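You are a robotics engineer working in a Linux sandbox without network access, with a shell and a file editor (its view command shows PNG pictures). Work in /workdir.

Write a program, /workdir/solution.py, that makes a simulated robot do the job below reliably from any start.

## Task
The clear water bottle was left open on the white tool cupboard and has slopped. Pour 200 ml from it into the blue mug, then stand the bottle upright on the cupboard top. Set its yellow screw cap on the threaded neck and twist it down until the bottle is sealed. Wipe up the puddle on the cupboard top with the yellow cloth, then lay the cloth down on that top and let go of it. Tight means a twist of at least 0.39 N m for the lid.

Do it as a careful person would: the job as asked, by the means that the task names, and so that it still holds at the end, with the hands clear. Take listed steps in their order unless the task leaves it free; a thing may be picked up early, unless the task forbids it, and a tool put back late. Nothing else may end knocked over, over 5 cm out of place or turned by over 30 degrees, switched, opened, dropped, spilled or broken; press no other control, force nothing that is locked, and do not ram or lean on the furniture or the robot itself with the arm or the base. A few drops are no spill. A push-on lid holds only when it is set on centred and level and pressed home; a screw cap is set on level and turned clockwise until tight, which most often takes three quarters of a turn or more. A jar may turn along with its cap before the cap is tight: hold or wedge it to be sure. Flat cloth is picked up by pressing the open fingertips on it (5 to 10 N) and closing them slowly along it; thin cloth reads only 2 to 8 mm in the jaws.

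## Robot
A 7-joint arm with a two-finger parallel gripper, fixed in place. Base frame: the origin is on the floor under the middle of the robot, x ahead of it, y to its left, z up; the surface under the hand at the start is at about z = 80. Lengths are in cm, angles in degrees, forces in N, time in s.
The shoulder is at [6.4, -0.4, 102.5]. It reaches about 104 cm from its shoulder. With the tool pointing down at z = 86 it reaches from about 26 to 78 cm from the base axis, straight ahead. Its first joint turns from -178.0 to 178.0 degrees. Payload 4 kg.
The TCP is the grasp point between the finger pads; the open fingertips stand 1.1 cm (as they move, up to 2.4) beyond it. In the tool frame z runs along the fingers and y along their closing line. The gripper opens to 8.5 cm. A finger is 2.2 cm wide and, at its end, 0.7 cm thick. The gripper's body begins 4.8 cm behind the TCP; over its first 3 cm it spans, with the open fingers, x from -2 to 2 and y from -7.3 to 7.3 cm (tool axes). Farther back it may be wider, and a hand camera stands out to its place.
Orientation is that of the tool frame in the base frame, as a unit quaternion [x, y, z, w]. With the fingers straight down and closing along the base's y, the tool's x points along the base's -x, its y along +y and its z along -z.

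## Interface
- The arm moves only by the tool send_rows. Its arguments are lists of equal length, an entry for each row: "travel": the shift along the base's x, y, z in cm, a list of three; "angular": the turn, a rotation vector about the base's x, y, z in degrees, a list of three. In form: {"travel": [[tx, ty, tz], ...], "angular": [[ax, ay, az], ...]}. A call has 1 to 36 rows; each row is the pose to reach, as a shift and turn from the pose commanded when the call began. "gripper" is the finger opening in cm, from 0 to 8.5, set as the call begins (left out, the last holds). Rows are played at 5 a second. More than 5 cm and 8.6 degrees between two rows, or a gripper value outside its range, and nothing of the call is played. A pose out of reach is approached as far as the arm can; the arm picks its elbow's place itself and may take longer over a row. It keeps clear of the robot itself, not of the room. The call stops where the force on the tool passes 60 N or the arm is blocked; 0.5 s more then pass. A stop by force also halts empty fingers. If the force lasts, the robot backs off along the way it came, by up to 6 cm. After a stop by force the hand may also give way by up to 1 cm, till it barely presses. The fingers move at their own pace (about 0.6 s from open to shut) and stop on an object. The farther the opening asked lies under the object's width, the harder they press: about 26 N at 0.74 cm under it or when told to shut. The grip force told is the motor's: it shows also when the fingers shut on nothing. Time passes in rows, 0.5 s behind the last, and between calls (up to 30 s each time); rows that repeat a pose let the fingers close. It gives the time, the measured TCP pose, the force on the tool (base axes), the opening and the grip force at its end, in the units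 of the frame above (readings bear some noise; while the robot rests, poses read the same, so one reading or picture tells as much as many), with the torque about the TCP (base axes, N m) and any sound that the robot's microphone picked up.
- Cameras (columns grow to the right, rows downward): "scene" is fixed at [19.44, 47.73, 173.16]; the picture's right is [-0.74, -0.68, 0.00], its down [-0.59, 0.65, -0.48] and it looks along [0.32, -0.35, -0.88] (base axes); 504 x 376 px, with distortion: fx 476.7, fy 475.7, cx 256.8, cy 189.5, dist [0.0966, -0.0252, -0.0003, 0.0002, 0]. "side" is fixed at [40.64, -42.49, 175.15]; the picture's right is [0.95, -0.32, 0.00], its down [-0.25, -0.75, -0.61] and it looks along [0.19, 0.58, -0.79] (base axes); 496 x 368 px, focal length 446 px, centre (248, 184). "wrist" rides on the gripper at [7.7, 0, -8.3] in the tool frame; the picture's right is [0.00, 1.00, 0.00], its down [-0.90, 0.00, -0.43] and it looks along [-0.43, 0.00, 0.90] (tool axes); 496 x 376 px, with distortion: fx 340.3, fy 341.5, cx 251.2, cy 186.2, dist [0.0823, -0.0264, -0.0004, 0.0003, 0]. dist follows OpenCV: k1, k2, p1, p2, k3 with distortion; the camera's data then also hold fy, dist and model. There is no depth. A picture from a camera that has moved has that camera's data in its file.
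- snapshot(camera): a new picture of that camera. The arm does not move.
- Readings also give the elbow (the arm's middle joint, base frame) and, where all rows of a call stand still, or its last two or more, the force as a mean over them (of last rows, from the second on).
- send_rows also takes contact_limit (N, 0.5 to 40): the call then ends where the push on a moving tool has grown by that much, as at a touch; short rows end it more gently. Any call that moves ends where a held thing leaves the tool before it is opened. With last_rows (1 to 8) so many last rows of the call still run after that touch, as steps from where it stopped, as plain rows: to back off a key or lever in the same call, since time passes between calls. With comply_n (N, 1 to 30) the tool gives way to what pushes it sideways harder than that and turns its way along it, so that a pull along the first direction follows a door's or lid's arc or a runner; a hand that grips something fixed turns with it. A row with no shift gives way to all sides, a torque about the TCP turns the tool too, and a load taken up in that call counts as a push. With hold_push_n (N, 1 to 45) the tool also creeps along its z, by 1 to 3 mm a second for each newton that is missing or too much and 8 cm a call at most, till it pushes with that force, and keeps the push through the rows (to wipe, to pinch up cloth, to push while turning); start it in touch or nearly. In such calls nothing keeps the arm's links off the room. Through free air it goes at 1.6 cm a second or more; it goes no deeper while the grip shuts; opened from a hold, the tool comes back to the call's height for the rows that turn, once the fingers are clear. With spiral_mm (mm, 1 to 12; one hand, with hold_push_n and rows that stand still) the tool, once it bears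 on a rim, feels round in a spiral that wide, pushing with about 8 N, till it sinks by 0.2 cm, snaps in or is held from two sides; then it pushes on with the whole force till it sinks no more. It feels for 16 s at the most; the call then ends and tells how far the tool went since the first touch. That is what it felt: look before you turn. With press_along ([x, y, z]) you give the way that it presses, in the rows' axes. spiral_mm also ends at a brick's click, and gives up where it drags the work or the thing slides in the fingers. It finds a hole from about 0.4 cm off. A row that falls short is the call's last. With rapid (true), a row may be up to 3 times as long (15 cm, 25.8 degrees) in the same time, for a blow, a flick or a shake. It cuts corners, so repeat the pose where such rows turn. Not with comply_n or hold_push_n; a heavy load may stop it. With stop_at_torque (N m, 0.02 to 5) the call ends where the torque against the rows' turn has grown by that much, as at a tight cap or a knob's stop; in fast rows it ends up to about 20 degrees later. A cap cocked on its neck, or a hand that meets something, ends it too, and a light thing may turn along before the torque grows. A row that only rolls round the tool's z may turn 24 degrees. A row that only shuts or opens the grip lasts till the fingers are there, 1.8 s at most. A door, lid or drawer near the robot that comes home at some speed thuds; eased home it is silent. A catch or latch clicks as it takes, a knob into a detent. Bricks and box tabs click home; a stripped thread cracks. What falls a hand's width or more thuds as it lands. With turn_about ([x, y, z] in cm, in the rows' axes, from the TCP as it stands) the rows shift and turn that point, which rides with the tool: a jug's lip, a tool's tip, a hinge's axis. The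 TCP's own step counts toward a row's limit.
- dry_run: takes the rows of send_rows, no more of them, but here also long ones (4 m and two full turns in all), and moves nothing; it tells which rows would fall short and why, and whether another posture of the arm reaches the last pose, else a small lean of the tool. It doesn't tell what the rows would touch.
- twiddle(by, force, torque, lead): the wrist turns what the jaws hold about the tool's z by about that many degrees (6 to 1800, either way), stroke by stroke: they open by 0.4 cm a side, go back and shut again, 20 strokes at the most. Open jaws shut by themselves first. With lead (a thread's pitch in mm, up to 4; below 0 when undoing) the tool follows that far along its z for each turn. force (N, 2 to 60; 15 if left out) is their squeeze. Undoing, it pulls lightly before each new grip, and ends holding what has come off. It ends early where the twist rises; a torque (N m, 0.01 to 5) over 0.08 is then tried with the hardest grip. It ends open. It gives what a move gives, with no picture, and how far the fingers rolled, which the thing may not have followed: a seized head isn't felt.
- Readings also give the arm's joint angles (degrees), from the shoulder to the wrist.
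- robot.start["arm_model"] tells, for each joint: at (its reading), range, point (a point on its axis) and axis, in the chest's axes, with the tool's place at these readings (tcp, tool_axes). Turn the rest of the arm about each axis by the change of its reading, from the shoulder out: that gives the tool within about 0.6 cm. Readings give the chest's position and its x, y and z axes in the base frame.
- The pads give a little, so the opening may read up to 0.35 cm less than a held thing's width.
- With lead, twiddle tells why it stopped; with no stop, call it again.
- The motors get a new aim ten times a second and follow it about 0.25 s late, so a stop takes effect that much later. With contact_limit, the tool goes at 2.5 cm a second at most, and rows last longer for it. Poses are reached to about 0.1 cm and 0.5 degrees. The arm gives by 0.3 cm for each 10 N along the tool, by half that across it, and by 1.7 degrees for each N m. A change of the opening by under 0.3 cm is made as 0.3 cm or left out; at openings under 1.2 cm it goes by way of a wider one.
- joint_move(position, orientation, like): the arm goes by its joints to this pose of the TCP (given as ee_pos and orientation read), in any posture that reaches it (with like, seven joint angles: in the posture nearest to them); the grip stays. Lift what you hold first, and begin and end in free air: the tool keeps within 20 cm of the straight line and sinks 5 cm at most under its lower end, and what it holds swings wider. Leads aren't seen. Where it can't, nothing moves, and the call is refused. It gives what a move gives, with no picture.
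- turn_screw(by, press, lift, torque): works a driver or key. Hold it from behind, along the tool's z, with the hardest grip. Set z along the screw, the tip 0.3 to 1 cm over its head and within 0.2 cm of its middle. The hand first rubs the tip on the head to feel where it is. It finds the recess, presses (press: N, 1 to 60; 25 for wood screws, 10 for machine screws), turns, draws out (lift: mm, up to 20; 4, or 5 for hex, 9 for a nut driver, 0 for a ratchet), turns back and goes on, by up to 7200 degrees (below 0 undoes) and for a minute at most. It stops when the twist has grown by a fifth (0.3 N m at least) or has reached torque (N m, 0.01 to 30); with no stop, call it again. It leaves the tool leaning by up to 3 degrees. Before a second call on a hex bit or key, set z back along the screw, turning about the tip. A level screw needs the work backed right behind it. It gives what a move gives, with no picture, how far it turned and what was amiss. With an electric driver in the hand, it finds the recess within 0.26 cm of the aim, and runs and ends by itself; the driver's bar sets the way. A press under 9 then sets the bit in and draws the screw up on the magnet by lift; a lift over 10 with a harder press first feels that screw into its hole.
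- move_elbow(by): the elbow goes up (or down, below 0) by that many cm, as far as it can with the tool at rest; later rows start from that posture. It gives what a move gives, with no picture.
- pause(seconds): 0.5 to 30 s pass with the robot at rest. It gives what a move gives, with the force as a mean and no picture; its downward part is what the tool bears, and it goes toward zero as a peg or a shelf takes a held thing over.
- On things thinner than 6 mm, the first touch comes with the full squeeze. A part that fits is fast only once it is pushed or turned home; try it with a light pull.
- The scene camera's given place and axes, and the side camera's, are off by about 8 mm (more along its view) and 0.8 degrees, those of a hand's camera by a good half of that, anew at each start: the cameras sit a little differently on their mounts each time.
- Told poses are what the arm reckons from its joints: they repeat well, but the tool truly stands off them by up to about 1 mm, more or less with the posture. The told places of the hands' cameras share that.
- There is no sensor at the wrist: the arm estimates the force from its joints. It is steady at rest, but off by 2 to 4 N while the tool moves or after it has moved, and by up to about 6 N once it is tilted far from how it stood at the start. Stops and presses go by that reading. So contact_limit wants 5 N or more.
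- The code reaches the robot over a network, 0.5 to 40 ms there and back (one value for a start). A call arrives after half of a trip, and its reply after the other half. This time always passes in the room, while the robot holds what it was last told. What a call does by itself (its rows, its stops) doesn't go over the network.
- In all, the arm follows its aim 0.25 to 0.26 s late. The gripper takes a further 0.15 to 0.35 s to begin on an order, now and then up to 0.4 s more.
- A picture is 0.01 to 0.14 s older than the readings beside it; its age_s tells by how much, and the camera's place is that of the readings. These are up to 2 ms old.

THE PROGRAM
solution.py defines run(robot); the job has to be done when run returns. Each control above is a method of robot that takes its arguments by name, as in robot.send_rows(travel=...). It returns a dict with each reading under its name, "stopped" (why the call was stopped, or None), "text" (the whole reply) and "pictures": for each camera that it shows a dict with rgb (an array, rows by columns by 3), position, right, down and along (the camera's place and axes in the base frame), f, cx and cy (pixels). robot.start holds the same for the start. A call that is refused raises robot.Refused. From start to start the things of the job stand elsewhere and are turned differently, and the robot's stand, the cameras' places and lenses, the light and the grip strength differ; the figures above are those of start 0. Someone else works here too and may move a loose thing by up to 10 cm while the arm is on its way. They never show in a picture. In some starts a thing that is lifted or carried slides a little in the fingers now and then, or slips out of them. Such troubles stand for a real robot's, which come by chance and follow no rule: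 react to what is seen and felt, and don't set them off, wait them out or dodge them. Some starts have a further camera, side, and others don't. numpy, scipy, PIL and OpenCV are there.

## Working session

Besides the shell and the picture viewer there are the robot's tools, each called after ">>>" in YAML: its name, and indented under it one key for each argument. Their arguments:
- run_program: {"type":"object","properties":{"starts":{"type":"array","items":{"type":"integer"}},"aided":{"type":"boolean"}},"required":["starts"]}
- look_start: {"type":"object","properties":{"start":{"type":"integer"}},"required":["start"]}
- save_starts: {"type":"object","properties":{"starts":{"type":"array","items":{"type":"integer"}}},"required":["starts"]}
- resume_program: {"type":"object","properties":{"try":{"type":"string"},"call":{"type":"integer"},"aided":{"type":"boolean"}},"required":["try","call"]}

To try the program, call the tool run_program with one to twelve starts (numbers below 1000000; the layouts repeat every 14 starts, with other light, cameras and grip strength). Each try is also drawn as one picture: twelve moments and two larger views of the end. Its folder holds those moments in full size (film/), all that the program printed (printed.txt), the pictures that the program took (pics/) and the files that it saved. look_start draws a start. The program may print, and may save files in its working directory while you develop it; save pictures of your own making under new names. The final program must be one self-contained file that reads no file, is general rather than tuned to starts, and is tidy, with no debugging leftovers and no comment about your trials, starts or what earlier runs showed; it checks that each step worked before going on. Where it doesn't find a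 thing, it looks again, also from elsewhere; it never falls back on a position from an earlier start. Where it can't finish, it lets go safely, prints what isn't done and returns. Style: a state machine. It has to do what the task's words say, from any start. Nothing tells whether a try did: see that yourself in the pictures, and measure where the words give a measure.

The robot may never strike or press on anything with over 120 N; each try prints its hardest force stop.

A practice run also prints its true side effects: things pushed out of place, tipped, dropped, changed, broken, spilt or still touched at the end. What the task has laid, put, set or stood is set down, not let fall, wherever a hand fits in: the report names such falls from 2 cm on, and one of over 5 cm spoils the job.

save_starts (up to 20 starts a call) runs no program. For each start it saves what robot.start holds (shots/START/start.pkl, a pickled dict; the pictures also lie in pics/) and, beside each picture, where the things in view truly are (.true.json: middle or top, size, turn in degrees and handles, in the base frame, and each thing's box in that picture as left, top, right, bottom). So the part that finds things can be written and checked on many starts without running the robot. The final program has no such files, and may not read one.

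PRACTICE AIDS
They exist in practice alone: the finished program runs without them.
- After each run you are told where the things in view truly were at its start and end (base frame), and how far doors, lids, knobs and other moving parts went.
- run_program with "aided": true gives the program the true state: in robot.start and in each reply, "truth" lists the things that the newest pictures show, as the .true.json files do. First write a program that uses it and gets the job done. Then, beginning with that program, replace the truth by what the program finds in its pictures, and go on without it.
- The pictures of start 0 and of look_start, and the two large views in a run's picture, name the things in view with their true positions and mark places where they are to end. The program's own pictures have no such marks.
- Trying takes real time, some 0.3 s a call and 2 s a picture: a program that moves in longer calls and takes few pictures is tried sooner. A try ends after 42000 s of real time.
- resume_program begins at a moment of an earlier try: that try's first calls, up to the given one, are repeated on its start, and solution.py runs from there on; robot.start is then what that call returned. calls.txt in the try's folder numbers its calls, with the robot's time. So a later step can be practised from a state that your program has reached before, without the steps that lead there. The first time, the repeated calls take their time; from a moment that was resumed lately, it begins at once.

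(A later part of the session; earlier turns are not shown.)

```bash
        on_axis = grip.to_local(at_height(aimed_at, CAP_SEAT))
        down = grip.R.T @ -UP
        grip = grip.moved(self.room.places["bottle"] - aimed_at)
        arm.move(grip.moved(1.5 * UP), grip, grip, step=1.5)
        arm.settle_at(grip)
        arm.grip(0)
        squeeze = arm.squeeze
        self.eyes.snap()
        arm.move(grip.moved(1.2 * UP), step=0.4)
        self.eyes.snap()
        arm.move(stood.moved(1.2 * UP), step=1.2)
        arm.move(stood, step=0.4)
        arm.play(tilting)
        arm.touch(-(slide + 2.5) * away, limit=12, step=0.5)
        self.twist(on_axis, down, squeeze)
        self.unload(arm.pose.R @ down)
        back = arc(arm.pose, arm.pose.R @ down, -1, arm.pose.to_base(on_axis))
        turned = tilting[-1].R.T @ arm.pose.R
        shift = on_axis - turned @ on_axis
        def as_turned(pose):
            return Pose(pose.to_base(shift), pose.R @ turned)
        arm.move(as_turned(tilting[-1]), step=0.7)
        arm.play([as_turned(pose) for pose in [*tilting[::-1], stood]])
        self.eyes.snap()
        arm.touch(-1.2 * UP)
        arm.grip(4.8)
        arm.move(arm.pose.moved(6 * UP))
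        self.room.places["bottle"] = at_height(stood.to_base(on_axis), 0)
        self.eyes.current.pop("bottle", None)
        self.eyes.look(skip=("cap",))
        self.finished("seal the bottle")
        return self.take_cloth

    def twist(self, on_axis, down, squeeze):
        """Turns the cap of the wedged bottle, pushing ever harder; gives the greatest twist felt."""
        arm = self.arm
        pushes = min(0.9 * squeeze, 30) * np.array([0.9, 0.9, 0.95, 1.0, 1.05, 1.12])
        arm.press(pushes[0], arm.pose.R @ down, rows=12)
        idle, twists = arm.torque @ arm.pose.R @ down, []
        for push in pushes:
            axis = arm.pose.R @ down
            arm.press(push, axis, arc(arm.pose, axis, WEDGE_TWIST / len(pushes), arm.pose.to_base(on_axis), 1.0))
            twists.append(idle - arm.torque @ axis)
        self.twists = twists
        return max(twists)

    # ------------------------------------------------------------------ wiping

    def tips_at(self, point, height, heading, lean, opening=0.0):
        """Tool pose with the fingertips' lower edge that high over a point."""
        axes = pointing(heading, 90 - lean)
        return Pose(at_height(point, height + 1.1 * np.sin(np.radians(lean))) - fingertip(opening) * axes[:, 2], axes)

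    def take_cloth(self):
        arm = self.arm
        self.search("cloth")
        middle = middle_of(self.room.outlines["cloth"])

        def plan(turn, lean):
            pinch = self.tips_at(middle, 0.5, self.room.ahead + turn, lean, CLOTH_OPENING)
            return self.planner.rate(dense([pinch.moved(12 * UP), pinch, pinch.moved(18 * UP)]), CLOTH_OPENING,
                                     bends=(1,), penalty=lean / 20 + abs(turn + 90) / 200, detail=pinch)

        chosen = best(plan(*option) for option in product(range(-150, 91, 15), (0, 10, 20)))
        self.travel(chosen, "pick the cloth up", CLOTH_OPENING)
        pinch = chosen.detail
        arm.move(pinch.moved(2 * UP))
        arm.touch(-2.5 * UP, limit=5, step=0.2)
        arm.press(7, -UP, rows=5)
        for opening in (5.2, 3.9, 2.6, 1.3, 0):
            arm.press(7, -UP, rows=4, gripper=opening)
        self.held = "cloth"
        arm.move(arm.pose.moved(5 * UP), step=1.0)
        arm.move(pinch.moved(18 * UP), step=2.0)
        self.eyes.snap()
        self.room.outlines.pop("cloth")
        return self.wipe

    def lanes(self):
        """Ends of the strokes that cover the puddle, kept off the things beside it."""
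        room = self.room
        local = room.frame.to_local(room.outlines["puddle"])
        low, high = local.min(0), local.max(0)
        ends = []
        for lane, v in enumerate(np.linspace(low[1] + 0.8, high[1] - 0.8, int((high[1] - low[1]) / 3) + 2)):
            points = [room.point(u, v) for u in np.arange(low[0] - 4, high[0] + 1.5, 0.5)]
            points = [point for point in points if room.free_radius(point, ("puddle",)) > 4.5]
            ends += [points[0], points[-1]][::(-1) ** lane] if points else []
        return ends

    def wipe(self):
        arm, ends = self.arm, self.lanes()

        def plan(turn, lean):
            poses = [self.tips_at(end, 1.7, self.room.ahead + turn, lean) for end in ends]
            high = Pose(at_height(poses[0].p, arm.pose.p[2] - TOP), poses[0].R)
            return self.planner.rate(dense([arm.pose, high, *poses]), 0.7, bends=(arm.bend,),
                                     penalty=lean / 30 + abs(turn + 90) / 200, detail=(high, poses))

        chosen = best(plan(*option) for option in product(range(-150, 31, 15), (0, 10, 20, 30, 40)))
        if chosen is None:
            raise Stuck("the arm finds no way to wipe")
        high, poses = chosen.detail
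        lifted = arm.pose
        arm.move(high, poses[0].moved(1.5 * UP), step=2.0)
        arm.press(7, -UP, rows=8)
        for goal in [*poses[1:], *poses[-2::-1]]:
            level = Pose(at_height(goal.p, arm.pose.p[2] - TOP), goal.R)
            arm.press(7, -UP, through([arm.pose, level], 0.9))
        arm.move(high, lifted, step=2.0)
        return self.lay_cloth

    def lay_cloth(self):
        arm = self.arm
        arm.move(Pose(at_height(arm.pose.p, 5.5), arm.pose.R), step=1.5)
        arm.touch(-2.0 * UP, limit=5)
        arm.grip(6.0)
        arm.move(arm.pose.moved(15 * UP))
        self.held = None
        return self.check_top

    def check_top(self):
        self.search("cloth")
        self.look_at(middle_of(self.room.outlines["puddle"]), 36, -35, 64)
        return None


def run(robot):
    Job(robot).run()
EOF
cat > /workdir/dev/harness.py <<'EOF'
"""dev wrapper: logs the states, compares with the truth; never part of the solution"""
import sys,time,pickle,os; sys.path[:0]=['/workdir/src','/workdir/dev']
import p4_job as J
from p4_job import *
np.set_printoptions(precision=2,suppress=True,linewidth=220)
LOG=[]
class Spy:
    def __init__(s,robot):
        s.r=robot; s.start=robot.start; s.Refused=robot.Refused; s.truth={}; s.n=0; s.t0=time.time(); s.calls=[]; s.see(robot.start); s.job=None; s.state=''
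    def see(s,r):
        for t in r.get('truth',[]): s.truth[t['name']]=t
    def __getattr__(s,name):
        def f(**k):
            s.n+=1
            if s.n>600 or time.time()-s.t0>3000: raise RuntimeError('budget')
            r=getattr(s.r,name)(**k); s.see(r)
            e={x:r[x] for x in r if x not in('pictures','text','truth','arm_model')}; e.update(n=s.n,call=name,state=s.state,args=k,truth=dict(s.truth))
            if name=='snapshot': e['pic']=r['pictures'][k['camera']]; e['ee']=s.last; 
            if 'ee_pos' in r: s.last=(r['ee_pos'],r['orientation'],r['grip_width'])
            s.calls.append(e)
            if r.get('sound') or (r.get('stopped') and 'changed by as much' not in r['stopped']): LOG.append('   ! %d %s %s %s'%(s.n,name,r.get('stopped'),r.get('sound')))
            return r
        return f
NAMES={'bottle':'water bottle','cap':'lid','mug':'mug','tape':'masking tape'}
def true_place(spy,n):
    t=spy.truth.get(NAMES[n])
    if t is None: return None
    p=np.array(t['centre'],float)
    return p-1.9*direction(t['yaw']) if n=='mug' else p
def errors(job):
    spy=job.robot; out=[]
    if not spy.truth or job.room.frame is None: return ''
    for n,p in job.room.places.items():
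        t=true_place(spy,n)
        if t is not None: out.append('%s %.2f'%(n,apart(p,t)))
    return ' '.join(out)
def make(robot,quiet=False):
    spy=Spy(robot); job=Job(spy); spy.job=job
    for n in ['survey','take_bottle','pour','stand_bottle','check_mug','take_cap','set_cap','thread_cap','tighten_cap','take_cloth','wipe','lay_cloth','check_top','put_cap_back','check_cap']:
        if hasattr(job,n):
            def wrap(fn,n=n):
                def g():
                    spy.state=n; n0=spy.n; t0=time.process_time()
                    try: return fn()
                    finally: LOG.append('%s #%d-%d t=%.0f cpu=%.0f | %s'%(n,n0+1,spy.n,job.arm.time,time.process_time()-t0,errors(job)))
                g.__name__=n; return g
            setattr(job,n,wrap(getattr(job,n)))
    return spy,job
def finish(spy,job):
    st={k:v for k,v in spy.start.items()}
    pickle.dump(dict(start=st,calls=spy.calls),open('calls.pkl','wb'))
    open('log.txt','w').write('\n'.join(LOG)+'\n')
EOF
cat > /workdir/dev/stage1.py <<'EOF'
from harness import *
def run(robot):
    spy,job=make(robot)
    Eyes.fill_of_bottle=lambda s,v,f:(340,35)
    def stop():
        a=job.arm; a.move(a.pose.moved(-2*UP+5.5*unit(a.pose.R[:,2]*[1,1,0])+2*UP),step=1); a.move(a.pose.moved(-2*UP),step=.5); a.grip(7.5)
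    job.pour=stop
    try: job.run()
    finally: finish(spy,job)
EOF
cd /workdir; sed -i 's/exp16/stage1/' solution.py; cat > dev/t_plan.py <<'EOF'
import sys,time; sys.path[:0]=['/workdir/dev','/workdir/src']
from p4_job import *; from sheet import load,truth
np.set_printoptions(precision=0,suppress=True,linewidth=200)
class Fake:
    class Refused(Exception): pass
def setup(s):
    r=Fake(); r.start=load(s); t=truth(s); j=Job(r); top=t['tool cupboard top']; room=j.room
    room.frame=Pose(np.array(top['top']),rotation(UP,top['yaw']))
    room.places=dict(bottle=at_height(t['water bottle']['centre'],0),mug=at_height(np.array(t['mug']['centre'])-1.9*direction(t['mug']['yaw']),0),cap=room.point(-4,-4.6),tape=room.point(22.1,-10.6))
    room.handle=t['mug']['yaw']; room.outlines=dict(cloth=np.array(t['microfibre cloth']['corners']),puddle=circle(room.point(8.5,-9.5),4.5))
    return j
def put(j,pose,bend): j.arm.pose=pose; j.arm.joints=j.kinematics.inverse([pose],bend)[0]
if __name__=='__main__':
  for s in map(int,sys.argv[1:]):
    j=setup(s); room=j.room; A=room.ahead; t0=time.time(); L=lambda p:room.frame.to_local(p)[:2]
    g=j.grasp_plan(); (st,be,gr),j.grip_pitch,op=g.detail
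    o='%d grasp %.2f h%d p%d o%.1f'%(s,g.cost,heading_of(gr.R[:,2])-A,j.grip_pitch,op)
    put(j,be.moved(2*UP),np.sign(g.joints[5])); j.arm.width=5.8; room.places.pop('bottle')
    p=j.pour_plan(); way,h,side=p.detail; o+=' | pour %.2f h%d s%d v%d'%(p.cost,h-A,side,len(way))
    put(j,j.pour_pose(h,side,0),j.arm.bend); t1=time.time(); p=j.stand_plan(); room.places['bottle']=at_height(p.path[0].p,0)
    o+=' | stand %.2f %s h%d (%.0fs)'%(p.cost,L(p.path[0].p),heading_of(p.path[0].R[:,2])-A,time.time()-t1)
    p=j.pick_cap_plan(); gr,hi,(h,lean,span)=p.detail; o+=' | cap %.2f pick%d h%d lean%d span%d'%(p.cost,heading_of(gr.R[:,0])-A,h-A,lean,span); room.places.pop('cap')
    p=j.wedge_plan()
    if p: gr,stood,tilting,away,slide=p.detail; o+=' | wedge %.2f skew%d slide%d lean%d carry%.0f'%(p.cost,round(heading_of(-away)-A+45),slide,round(np.degrees(np.arccos(-gr.R[2,2]))),apart(gr.p,stood.p))
    print(o,'%.0fs'%(time.time()-t0))
EOF
python3 dev/t_plan.py 0 1 2 3 4 5 6 7 8 9 10 11 12 13
```

```text
0 grasp 0.17 h-40 p10 o8.5 | pour 0.74 h-40 s1 v1 | stand 0.23 [-18.   9.] h-60 (0s) | cap 0.64 pick45 h25 lean20 span110 | wedge 0.43 skew0 slide13 lean12 carry2 1s
1 grasp 0.45 h-32 p10 o8.5 | pour 0.57 h-50 s1 v1 | stand 0.53 [-17.   9.] h-45 (0s) | cap 0.64 pick45 h25 lean20 span110 | wedge 0.40 skew0 slide13 lean12 carry1 1s
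2 grasp 1.43 h-72 p18 o8.5 | pour 0.38 h0 s1 v1 | stand 0.80 [-18.   9.] h0 (0s) | cap 1.62 pick-22 h-2 lean30 span55 1s
3 grasp 0.19 h-48 p10 o8.5 | pour 0.68 h-40 s1 v1 | stand 0.26 [-17.   9.] h-45 (0s) | cap 0.64 pick45 h25 lean20 span110 | wedge 0.42 skew0 slide13 lean12 carry1 1s
4 grasp 0.32 h16 p10 o8.5 | pour 0.31 h20 s1 v1 | stand 0.27 [-20.   9.] h30 (0s) | cap 0.46 pick-155 h-35 lean0 span110 | wedge 0.38 skew0 slide16 lean0 carry2 1s
5 grasp 0.22 h24 p10 o8.5 | pour 4.13 h10 s1 v1 | stand 0.27 [-18.   9.] h14 (0s) | cap 0.64 pick45 h25 lean20 span110 | wedge 0.42 skew0 slide13 lean12 carry2 1s
6 grasp 0.99 h0 p10 o8.5 | pour 0.61 h10 s1 v1 | stand 0.90 [-16.   8.] h14 (0s) | cap 0.65 pick45 h25 lean20 span110 | wedge 1.73 skew10 slide13 lean0 carry1 1s
7 grasp 0.59 h-32 p10 o8.5 | pour 0.53 h-50 s1 v1 | stand 1.32 [-13.   9.] h-45 (0s) | cap 0.88 pick-80 h-20 lean20 span80 | wedge 0.50 skew0 slide13 lean12 carry4 1s
8 grasp 0.97 h-64 p18 o8.5 | pour 0.20 h0 s1 v1 | stand 0.51 [-18.   9.] h0 (0s) | cap 0.94 pick-10 h10 lean30 span110 | wedge 3.27 skew20 slide13 lean32 carry5 1s
9 grasp 1.42 h-32 p18 o8.5 | pour 0.67 h-60 s1 v2 | stand 1.34 [-17.   9.] h14 (0s) | cap 0.64 pick45 h25 lean20 span110 | wedge 1.12 skew0 slide13 lean12 carry1 1sTraceback (most recent call last):
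  File "/workdir/dev/t_plan.py", line 19, in <module>
    p=j.pour_plan(); way,h,side=p.detail; o+=' | pour %.2f h%d s%d v%d'%(p.cost,h-A,side,len(way))
                                ^^^^^^^^
AttributeError: 'NoneType' object has no attribute 'detail'
```

```bash
cd /workdir; ls -la . src dev; wc -l src/*.py; cat src/p1_core.py
```

```text
.:
total 40
drwxr-xr-x  9 agent agent 4096 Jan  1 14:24 .
drwxr-xr-x 22 root  root  4096 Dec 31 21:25 ..
drwxr-xr-x  3 agent agent 4096 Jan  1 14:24 dev
drwxr-xr-x  2 agent agent 4096 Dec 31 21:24 pics
drwxr-xr-x 41 agent agent 4096 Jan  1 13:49 runs
drwxr-xr-x 22 agent agent 4096 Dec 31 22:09 shots
-rw-r--r--  1 agent agent   68 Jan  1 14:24 solution.py
drwxr-xr-x  2 agent agent 4096 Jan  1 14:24 src
drwxr-xr-x  3 agent agent 4096 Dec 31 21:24 start0
drwxr-xr-x  2 agent agent 4096 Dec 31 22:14 view

dev:
total 136
drwxr-xr-x 3 agent agent 4096 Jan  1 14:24 .
drwxr-xr-x 9 agent agent 4096 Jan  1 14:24 ..
drwxr-xr-x 2 agent agent 4096 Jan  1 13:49 __pycache__
-rw-r--r-- 1 agent agent 1707 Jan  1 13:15 corner.py
-rw-r--r-- 1 agent agent 1621 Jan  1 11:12 exp1.py
-rw-r--r-- 1 agent agent 1357 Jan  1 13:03 exp10.py
-rw-r--r-- 1 agent agent 1330 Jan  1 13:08 exp11.py
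-rw-r--r-- 1 agent agent 1379 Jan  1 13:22 exp12.py
-rw-r--r-- 1 agent agent 1802 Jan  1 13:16 exp13.py
-rw-r--r-- 1 agent agent  449 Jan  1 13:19 exp14.py
-rw-r--r-- 1 agent agent 1295 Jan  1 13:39 exp15.py
-rw-r--r-- 1 agent agent  887 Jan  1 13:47 exp16.py
-rw-r--r-- 1 agent agent  867 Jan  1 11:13 exp2.py
-rw-r--r-- 1 agent agent 1214 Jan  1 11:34 exp3.py
-rw-r--r-- 1 agent agent  538 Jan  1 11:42 exp4.py
-rw-r--r-- 1 agent agent  570 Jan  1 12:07 exp5.py
-rw-r--r-- 1 agent agent  914 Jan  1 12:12 exp6.py
-rw-r--r-- 1 agent agent  835 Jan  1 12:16 exp7.py
-rw-r--r-- 1 agent agent 1878 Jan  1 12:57 exp8.py
-rw-r--r-- 1 agent agent  155 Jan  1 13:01 exp9.py
-rw-r--r-- 1 agent agent  699 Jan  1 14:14 fur.py
-rw-r--r-- 1 agent agent 2683 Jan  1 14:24 harness.py
-rw-r--r-- 1 agent agent  634 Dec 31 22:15 k1.py
-rw-r--r-- 1 agent agent  631 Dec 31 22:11 lay.py
-rw-r--r-- 1 agent agent 8270 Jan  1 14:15 lib.py
-rw-r--r-- 1 agent agent  489 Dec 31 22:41 m1.py
-rw-r--r-- 1 agent agent  668 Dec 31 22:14 mont.py
-rw-r--r-- 1 agent agent 1462 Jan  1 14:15 rect.py
-rw-r--r-- 1 agent agent 1204 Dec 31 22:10 sheet.py
-rw-r--r-- 1 agent agent  331 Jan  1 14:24 stage1.py
-rw-r--r-- 1 agent agent  821 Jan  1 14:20 t_fur.py
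-rw-r--r-- 1 agent agent 1994 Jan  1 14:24 t_plan.py

src:
total 84
drwxr-xr-x 2 agent agent  4096 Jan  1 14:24 .
drwxr-xr-x 9 agent agent  4096 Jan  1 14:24 ..
-rw-r--r-- 1 agent agent 17531 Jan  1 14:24 p1_core.py
-rw-r--r-- 1 agent agent 11211 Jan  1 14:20 p2_vision.py
-rw-r--r-- 1 agent agent 12852 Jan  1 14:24 p3_eyes.py
-rw-r--r-- 1 agent agent 28227 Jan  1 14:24 p4_job.py
  384 src/p1_core.py
  201 src/p2_vision.py
  246 src/p3_eyes.py
  592 src/p4_job.py
 1423 total
"""Pour 200 ml into the mug, seal the bottle and wipe up the puddle.

The job is a state machine (class Job). Each state looks, plans, acts, checks
the outcome and names the next state. Lengths are in cm, angles in degrees.

The bottle is too light to resist the twist that seals it. So once the cap is
run down, the hand tilts the bottle by its cap and wedges its foot into the
corner between the wall and the parts cabinet for the last part of the turn.
"""
from collections import Counter, namedtuple
from itertools import product

import cv2
import numpy as np
from scipy.interpolate import RegularGridInterpolator
from scipy.optimize import least_squares
from scipy.spatial.transform import Rotation

UP = np.array([0.0, 0.0, 1.0])
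TOP = 80.0  # height of the cupboard top

# The furniture, from the middle of the top: u to the right, v to the wall, h up.
HALF_WIDTH, HALF_DEPTH, WALL = 39.5, 19.5, 21.1
CABINET_LEFT, CABINET_RIGHT, CABINET_FRONT, CABINET_HEIGHT = -5.2, 34.6, 3.5, 29.2

# The things of the job.
BOTTLE_HEIGHT, BOTTLE_RADIUS, FOOT_RADIUS, LIP_RADIUS = 21.3, 3.05, 2.5, 1.1
CAP_HEIGHT, CAP_RADIUS = 1.3, 1.6
CAP_SEAT = 20.4  # height of the cap's lower edge once it is screwed down
MUG_HEIGHT, MUG_RADIUS = 9.5, 3.85
TAPE_HEIGHT, TAPE_RADIUS = 2.5, 5.6

TARGET_ML = 200.0
TIGHT_NM = 0.39


class Stuck(Exception):
    """The job cannot go on."""


# ------------------------------------------------------------------ geometry

def unit(vector):
    return np.asarray(vector, float) / np.linalg.norm(vector)


def rotation(axis, degrees):
    """Rotation matrix about an axis; a stack of them for several angles."""
    return Rotation.from_rotvec(np.multiply.outer(np.radians(degrees), unit(axis))).as_matrix()


def turn_between(first, second):
    """Rotation vector, in degrees, that takes one set of axes to another."""
    return Rotation.from_matrix(second @ first.T).as_rotvec(degrees=True)


def direction(heading, pitch=0.0):
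    """Unit vector with a heading about the vertical and a pitch below level."""
    heading, pitch = np.radians([heading, pitch])
    return np.array([np.cos(heading) * np.cos(pitch), np.sin(heading) * np.cos(pitch), -np.sin(pitch)])


def heading_of(vector):
    return np.degrees(np.arctan2(vector[1], vector[0]))


def pointing(heading, pitch):
    """Axes with z along that direction and x, the camera's side, on top."""
    x, z = direction(heading, pitch - 90), direction(heading, pitch)
    return np.column_stack([x, np.cross(z, x), z])


def at_height(point, height):
    """The point above or below this one at a height over the cupboard top."""
    return np.array([point[0], point[1], TOP + height])


def apart(first, second):
    """Level distance between two points."""
    return np.hypot(first[0] - second[0], first[1] - second[1])


def circle(centre, radius, count=48):
    angle = np.linspace(0, 2 * np.pi, count, endpoint=False)
    return centre + radius * np.column_stack([np.cos(angle), np.sin(angle), 0 * angle])


class Pose(namedtuple("Pose", "p R")):
    """A place and a set of axes in the base frame."""

    def moved(self, shift):
        return Pose(self.p + shift, self.R)

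    def turned(self, axis, degrees, about):
        turn = rotation(axis, degrees)
        return Pose(about + turn @ (self.p - about), turn @ self.R)

    def to_base(self, points):
        return np.asarray(points, float) @ self.R.T + self.p

    def to_local(self, points):
        return (np.asarray(points, float) - self.p) @ self.R


def through(poses, step=3.0, turn_step=7.5):
    """Rows that lead from the first pose through the others in bounded steps."""
    rows = []
    for start, goal in zip(poses, poses[1:]):
        shift, turn = goal.p - start.p, turn_between(start.R, goal.R)
        count = int(np.ceil(max(np.linalg.norm(shift) / step, np.linalg.norm(turn) / turn_step, 1)))
        parts = np.arange(1, count + 1) / count
        turns = Rotation.from_rotvec(np.outer(parts, turn), degrees=True).as_matrix()
        rows += [Pose(start.p + part * shift, each @ start.R) for part, each in zip(parts, turns)]
    return rows


def arc(pose, axis, degrees, about, step=7.5):
    """Rows that turn a pose about an axis through a point."""
    count = int(np.ceil(abs(degrees) / step))
    return [pose.turned(axis, degrees * i / count, about) for i in range(1, count + 1)]


# ------------------------------------------------------- the arm and the room

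class Kinematics:
    """The arm's joints, both ways; the inverse keeps the elbow up."""

    def __init__(self, start):
        model = start["arm_model"]
        chest = Pose(np.array(start["chest position"]), np.array(start["chest axes"]).T)
        self.limits = np.array(model["range"])
        self.at = np.array(model["at"])
        self.points = chest.to_base(model["point"])
        self.axes = np.array(model["axis"]) @ chest.R.T
        self.tool = Pose(chest.to_base(model["tcp"]), chest.R @ np.array(model["tool_axes"]).T)
        (tcp,), (self.straight,), (points,) = self.forward(np.zeros((1, 7)))
        self.shoulder = np.array([*points[0, :2], points[1, 2]])
        self.upper, self.fore, self.hand = np.diff([points[1, 2], points[3, 2], points[5, 2], tcp[2]])

    def forward(self, joints):
        """TCP, tool axes and the joints' places for each row of joint angles."""
        axes, shift, points = np.eye(3), np.zeros((len(joints), 3)), []
        for point, axis, change in zip(self.points, self.axes, (joints - self.at).T):
            points.append(axes @ point + shift)
            axes = axes @ rotation(axis, change)
            shift = points[-1] - axes @ point
        return axes @ self.tool.p + shift, axes @ self.tool.R, np.stack(points, 1)

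    def pose(self, joints):
        (tcp,), (axes,), _ = self.forward(joints[None])
        return Pose(tcp, axes)

    def inverse(self, path, bend):
        """Joint angles along a path, with the wrist bent one way (1) or the other (-1)."""
        axes = np.array([pose.R for pose in path])
        x, y, z = (np.array([pose.p for pose in path]) - self.hand * axes[:, :, 2] - self.shoulder).T
        out, swing = np.hypot(x, y), np.arctan2(y, x)
        cosine = (out * out + z * z - self.upper ** 2 - self.fore ** 2) / (2 * self.upper * self.fore)
        elbow = np.arccos(np.clip(cosine, -1, 1))
        lift = np.arctan2(out, z) - np.arctan2(self.fore * np.sin(elbow), self.upper + self.fore * np.cos(elbow))
        forearm = Rotation.from_euler("ZY", np.column_stack([swing, lift + elbow])).as_matrix()
        wrist = forearm.transpose(0, 2, 1) @ axes @ self.straight.T
        twist = np.unwrap(-np.arctan2(bend * wrist[:, 1, 2], bend * wrist[:, 0, 2]))
        roll = np.unwrap(-np.arctan2(bend * wrist[:, 2, 1], -bend * wrist[:, 2, 0]))
        flex = bend * np.arccos(np.clip(wrist[:, 2, 2], -1, 1))
        return np.degrees(np.column_stack([swing, lift, 0 * swing, elbow, twist, flex, roll]))


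def fingertip(opening):
    """How far the fingertips stand beyond the TCP."""
    return np.interp(opening, [0, 3.2, 5.2, 6.5, 8.5], [2.4, 2.3, 2.05, 1.75, 1.1])


def hand_balls(opening):
    """Balls (x, y, z, radius in the tool frame) round the fingers, and round the rest of the hand."""
    half, tip = opening / 2, fingertip(opening)
    fingers = [(x, side * (half + 0.35), tip - 0.4, 0.45) for x in (-0.7, 0.7) for side in (-1, 1)]
    fingers += [(0, side * (half + 0.7), tip - 3.3, 1.2) for side in (-1, 1)]
    body = [(0, side * (3.3 + 0.45 * half), -6.0, 2.1) for side in (-1, 1)]
    body += [(0, 0, z, 4.4) for z in (-9.5, -14, -19, -25, -31)]
    body += [(8.4, 0, -10.2, 2.9), (5.5, 2.2, -19, 3.2), (5.5, -2.2, -19, 3.2)]
    return np.array(fingers), np.array(body)


class Room:
    """Where the cupboard stands and where the things on it were last seen."""

    def __init__(self):
        self.frame = None
        self.places = {}  # name -> middle of the thing's foot
        self.handle = None  # heading of the mug's handle
        self.outlines = {}  # name -> polygon on the top, for the cloth and the puddle

    @property
    def ahead(self):
        """Heading towards the wall."""
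        return heading_of(self.frame.R[:, 1])

    def point(self, u, v, h=0.0):
        return self.frame.to_base([u, v, h])

    def on_top(self, point, margin=0.0):
        u, v, _ = self.frame.to_local(point)
        return min(HALF_WIDTH - abs(u), HALF_DEPTH - abs(v)) > margin

    def cylinders(self):
        """The standing things as (name, foot, radius, height)."""
        sizes = dict(bottle=[(BOTTLE_RADIUS, 15.0), (1.9, BOTTLE_HEIGHT + 0.5)], cap=[(CAP_RADIUS, CAP_HEIGHT)],
                     mug=[(MUG_RADIUS, MUG_HEIGHT)], tape=[(TAPE_RADIUS, TAPE_HEIGHT)])
        found = [(name, foot, *size) for name, foot in self.places.items() for size in sizes[name]]
        if "mug" in self.places and self.handle is not None:
            found += [("mug", self.places["mug"] + out * direction(self.handle), 1.3, height)
                      for out, height in ((4.8, 8.7), (6.6, 7.8))]
        return found

    def distance(self, points, skip=()):
        """Distance from each point to the nearest obstacle that is not skipped."""
        local = self.frame.to_local(points)
        nearest = WALL - local[..., 1]
        boxes = [("top", (-HALF_WIDTH, -HALF_DEPTH - 2, -TOP), (HALF_WIDTH, WALL, 0)),
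                 ("cabinet", (CABINET_LEFT, CABINET_FRONT, 0), (CABINET_RIGHT, WALL, CABINET_HEIGHT)),
                 ("handles", (CABINET_LEFT + 2, CABINET_FRONT - 1.6, 4), (CABINET_RIGHT, WALL, CABINET_HEIGHT - 3)),
                 ("brackets", (CABINET_LEFT + 3, WALL - 9, 0), (CABINET_RIGHT, WALL, CABINET_HEIGHT + 9))]
        for name, low, high in boxes:
            if name not in skip:
                beyond = np.maximum(np.maximum(low - local, local - high), 0)
                nearest = np.minimum(nearest, np.linalg.norm(beyond, axis=-1))
        for name, foot, radius, height in self.cylinders():
            if name not in skip:
                offset = points - foot
                out = np.maximum(np.linalg.norm(offset[..., :2], axis=-1) - radius, 0)
                nearest = np.minimum(nearest, np.hypot(out, np.maximum(offset[..., 2] - height, 0)))
        return nearest

    def free_radius(self, point, skip=()):
        """Radius of the bare, dry patch of the top round a point."""
        u, v, _ = self.frame.to_local(point)
        gaps = [HALF_WIDTH - abs(u), HALF_DEPTH - abs(v), self.distance(at_height(point, 1.0), ("top", *skip))]
        gaps += [-cv2.pointPolygonTest(outline[:, :2].astype(np.float32), (point[0], point[1]), True)
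                 for name, outline in self.outlines.items() if name not in skip]
        return min(gaps)

    def in_sight(self, eye, target):
        """Whether the furniture leaves the line between two points free."""
        line = eye + np.outer(np.linspace(0, 0.93, 40), target - eye)
        return self.distance(line, ("top", "brackets", *self.places)).min() > 0


Plan = namedtuple("Plan", "cost joints path detail")


class Planner:
    """Rates paths of the tool by their room to the obstacles and to the joints' limits."""

    def __init__(self, kinematics, room):
        self.kinematics, self.room = kinematics, room

    def clearances(self, joints, opening, skip=(), load=None):
        """Least distance to the room of the fingers with their load, and of the rest."""
        tcp, axes, points = self.kinematics.forward(joints)

        def gap(balls, ignored):
            centres = tcp[:, None] + balls[:, :3] @ axes.transpose(0, 2, 1)
            return (self.room.distance(centres, ignored) - balls[:, 3]).min()

        fingers, body = hand_balls(opening)
        if load is not None:
            fingers = np.vstack([fingers, load])
        forearm = np.stack([points[:, 5] + part * (points[:, 3] - points[:, 5]) for part in (0.3, 0.6, 1)], 1)
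        rest = min(gap(body, skip), self.room.distance(forearm).min() - 6.0)
        return gap(fingers, ("top", *skip)), rest

    def rate(self, path, opening, skip=(), load=None, bends=(1, -1), penalty=0.0, detail=None):
        """The path as a Plan with its better wrist bend, or None if it cannot be driven."""
        plans = []
        for bend in bends:
            joints = self.kinematics.inverse(path, bend)
            low, high = self.kinematics.limits.T
            spare = np.minimum(joints - low, high - joints).min(0)
            slack = [*((spare - [5, 5, 5, 5, 15, 5, 15]) / [20, 15, 20, 15, 40, 15, 40]),
                     (joints[:, 3].min() - 18) / 20, (np.abs(joints[:, 5]).min() - 10) / 20]
            if min(slack) > 0:
                fingers, rest = self.clearances(joints, opening, skip, load)
                slack += [fingers / 1.5, (rest - 0.3) / 2.5]
            if min(slack) > 0:
                shortfall = np.maximum(1 - np.array(slack), 0)
                cost = (shortfall ** 2).sum() + (shortfall[-2:] ** 4).sum() * 3 + np.abs(joints[0, 4]) / 900
                plans.append(Plan(cost + penalty, joints[0], path, detail))
        return best(plans)

    def joint_route(self, start, goal, opening):
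        """Postures between which the joints can run straight, drawing the arm up where needed."""
        def raised(joints, by):
            return joints - [0, by, 0, 0, 0, 0, 0]

        def room_on(route):
            joints = np.vstack([np.linspace(a, b, 25) for a, b in zip(route, route[1:])])
            lowest = self.kinematics.forward(joints)[0][:, 2].min() - TOP
            return min(*self.clearances(joints, opening), lowest - 3.0)

        routes = [[start, goal]]
        routes += [[start, raised((start + goal) / 2, by), goal] for by in (10, 20)]
        routes += [[start, raised(start, by), raised(goal, by), goal] for by in (10, 20, 35, 50)]
        wanted = min(3.0, 0.8 * room_on([start, start]), 0.8 * room_on([goal, goal]))
        for route in routes:
            if room_on(route) >= wanted:
                return [each for a, b in zip(route, route[1:]) for each in self._legs(a, b)]
        raise Stuck("the arm finds no free way")

    def _legs(self, start, goal):
        """Splits a joint move until the tool keeps near its straight line in each part."""
        tcp = self.kinematics.forward(np.linspace(start, goal, 15))[0]
        bulge = np.linalg.norm(tcp - np.linspace(tcp[0], tcp[-1], 15), axis=1).max()
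        if bulge < 12 and tcp[:, 2].min() > min(tcp[0, 2], tcp[-1, 2]) - 2.5:
            return [goal]
        middle = (start + goal) / 2
        return self._legs(start, middle) + self._legs(middle, goal)


def best(plans):
    return min((plan for plan in plans if plan), key=lambda plan: plan.cost, default=None)


class Arm:
    """The robot's controls in terms of poses, and its latest readings."""

    def __init__(self, robot):
        self.robot = robot
        self._note(robot.start)

    def _note(self, reply):
        self.pose = Pose(np.array(reply["ee_pos"], float), Rotation.from_quat(reply["orientation"]).as_matrix())
        self.joints = np.array(reply["joint angles"], float)
        self.force = np.array(reply.get("mean force", reply["force"]), float)
        self.torque = np.array(reply["wrist_torque"], float)
        self.width, self.squeeze = reply["grip_width"], reply["grasp_force"]
        self.time, self.stopped = reply["time"], reply["stopped"]

    @property
    def bend(self):
        return 1 if self.joints[5] >= 0 else -1

    def play(self, path, **options):
        """Plays the poses as rows; False if the robot stopped on the way."""
        rows = through([self.pose, *path], 4.0, 8.0)
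        calls = int(np.ceil(len(rows) / 36))
        for index in np.array_split(np.arange(len(rows)), calls):
            self._note(self.robot.send_rows(
                travel=[(rows[i].p - self.pose.p).tolist() for i in index],
                angular=[turn_between(self.pose.R, rows[i].R).tolist() for i in index], **options))
            if self.stopped:
                return False
        return True

    def move(self, *goals, step=2.5, **options):
        """Goes straight through the poses; False if the robot stopped on the way."""
        return self.play(through([self.pose, *goals], step), **options)

    def settle_at(self, goal, within=0.12):
        """Takes out what is left between the tool and a pose nearby."""
        if np.linalg.norm(goal.p - self.pose.p) > within:
            self.play([goal, goal])

    def touch(self, shift, limit=6.0, step=0.25):
        """Goes by that shift at most; True if it met something."""
        return not self.move(self.pose.moved(shift), step=step, contact_limit=limit)

    def press(self, newtons, along, path=None, rows=6, **options):
        """Pushes that hard along a direction, standing still or following a path."""
        return self.play(path or [self.pose] * rows, hold_push_n=newtons, press_along=along.tolist(), **options)

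    def grip(self, opening, rows=4):
        self.play([self.pose] * rows, gripper=opening)

    def rest(self, seconds=0.5):
        self._note(self.robot.pause(seconds=seconds))

    def swing(self, pose, joints):
        """Goes to a pose by the joints, in the posture given."""
        self._note(self.robot.joint_move(position=pose.p.tolist(), like=joints.tolist(),
                                         orientation=Rotation.from_matrix(pose.R).as_quat().tolist()))
        if not self.stopped and np.linalg.norm(pose.p - self.pose.p) > 0.3:
            self.rest()
        return not self.stopped
```

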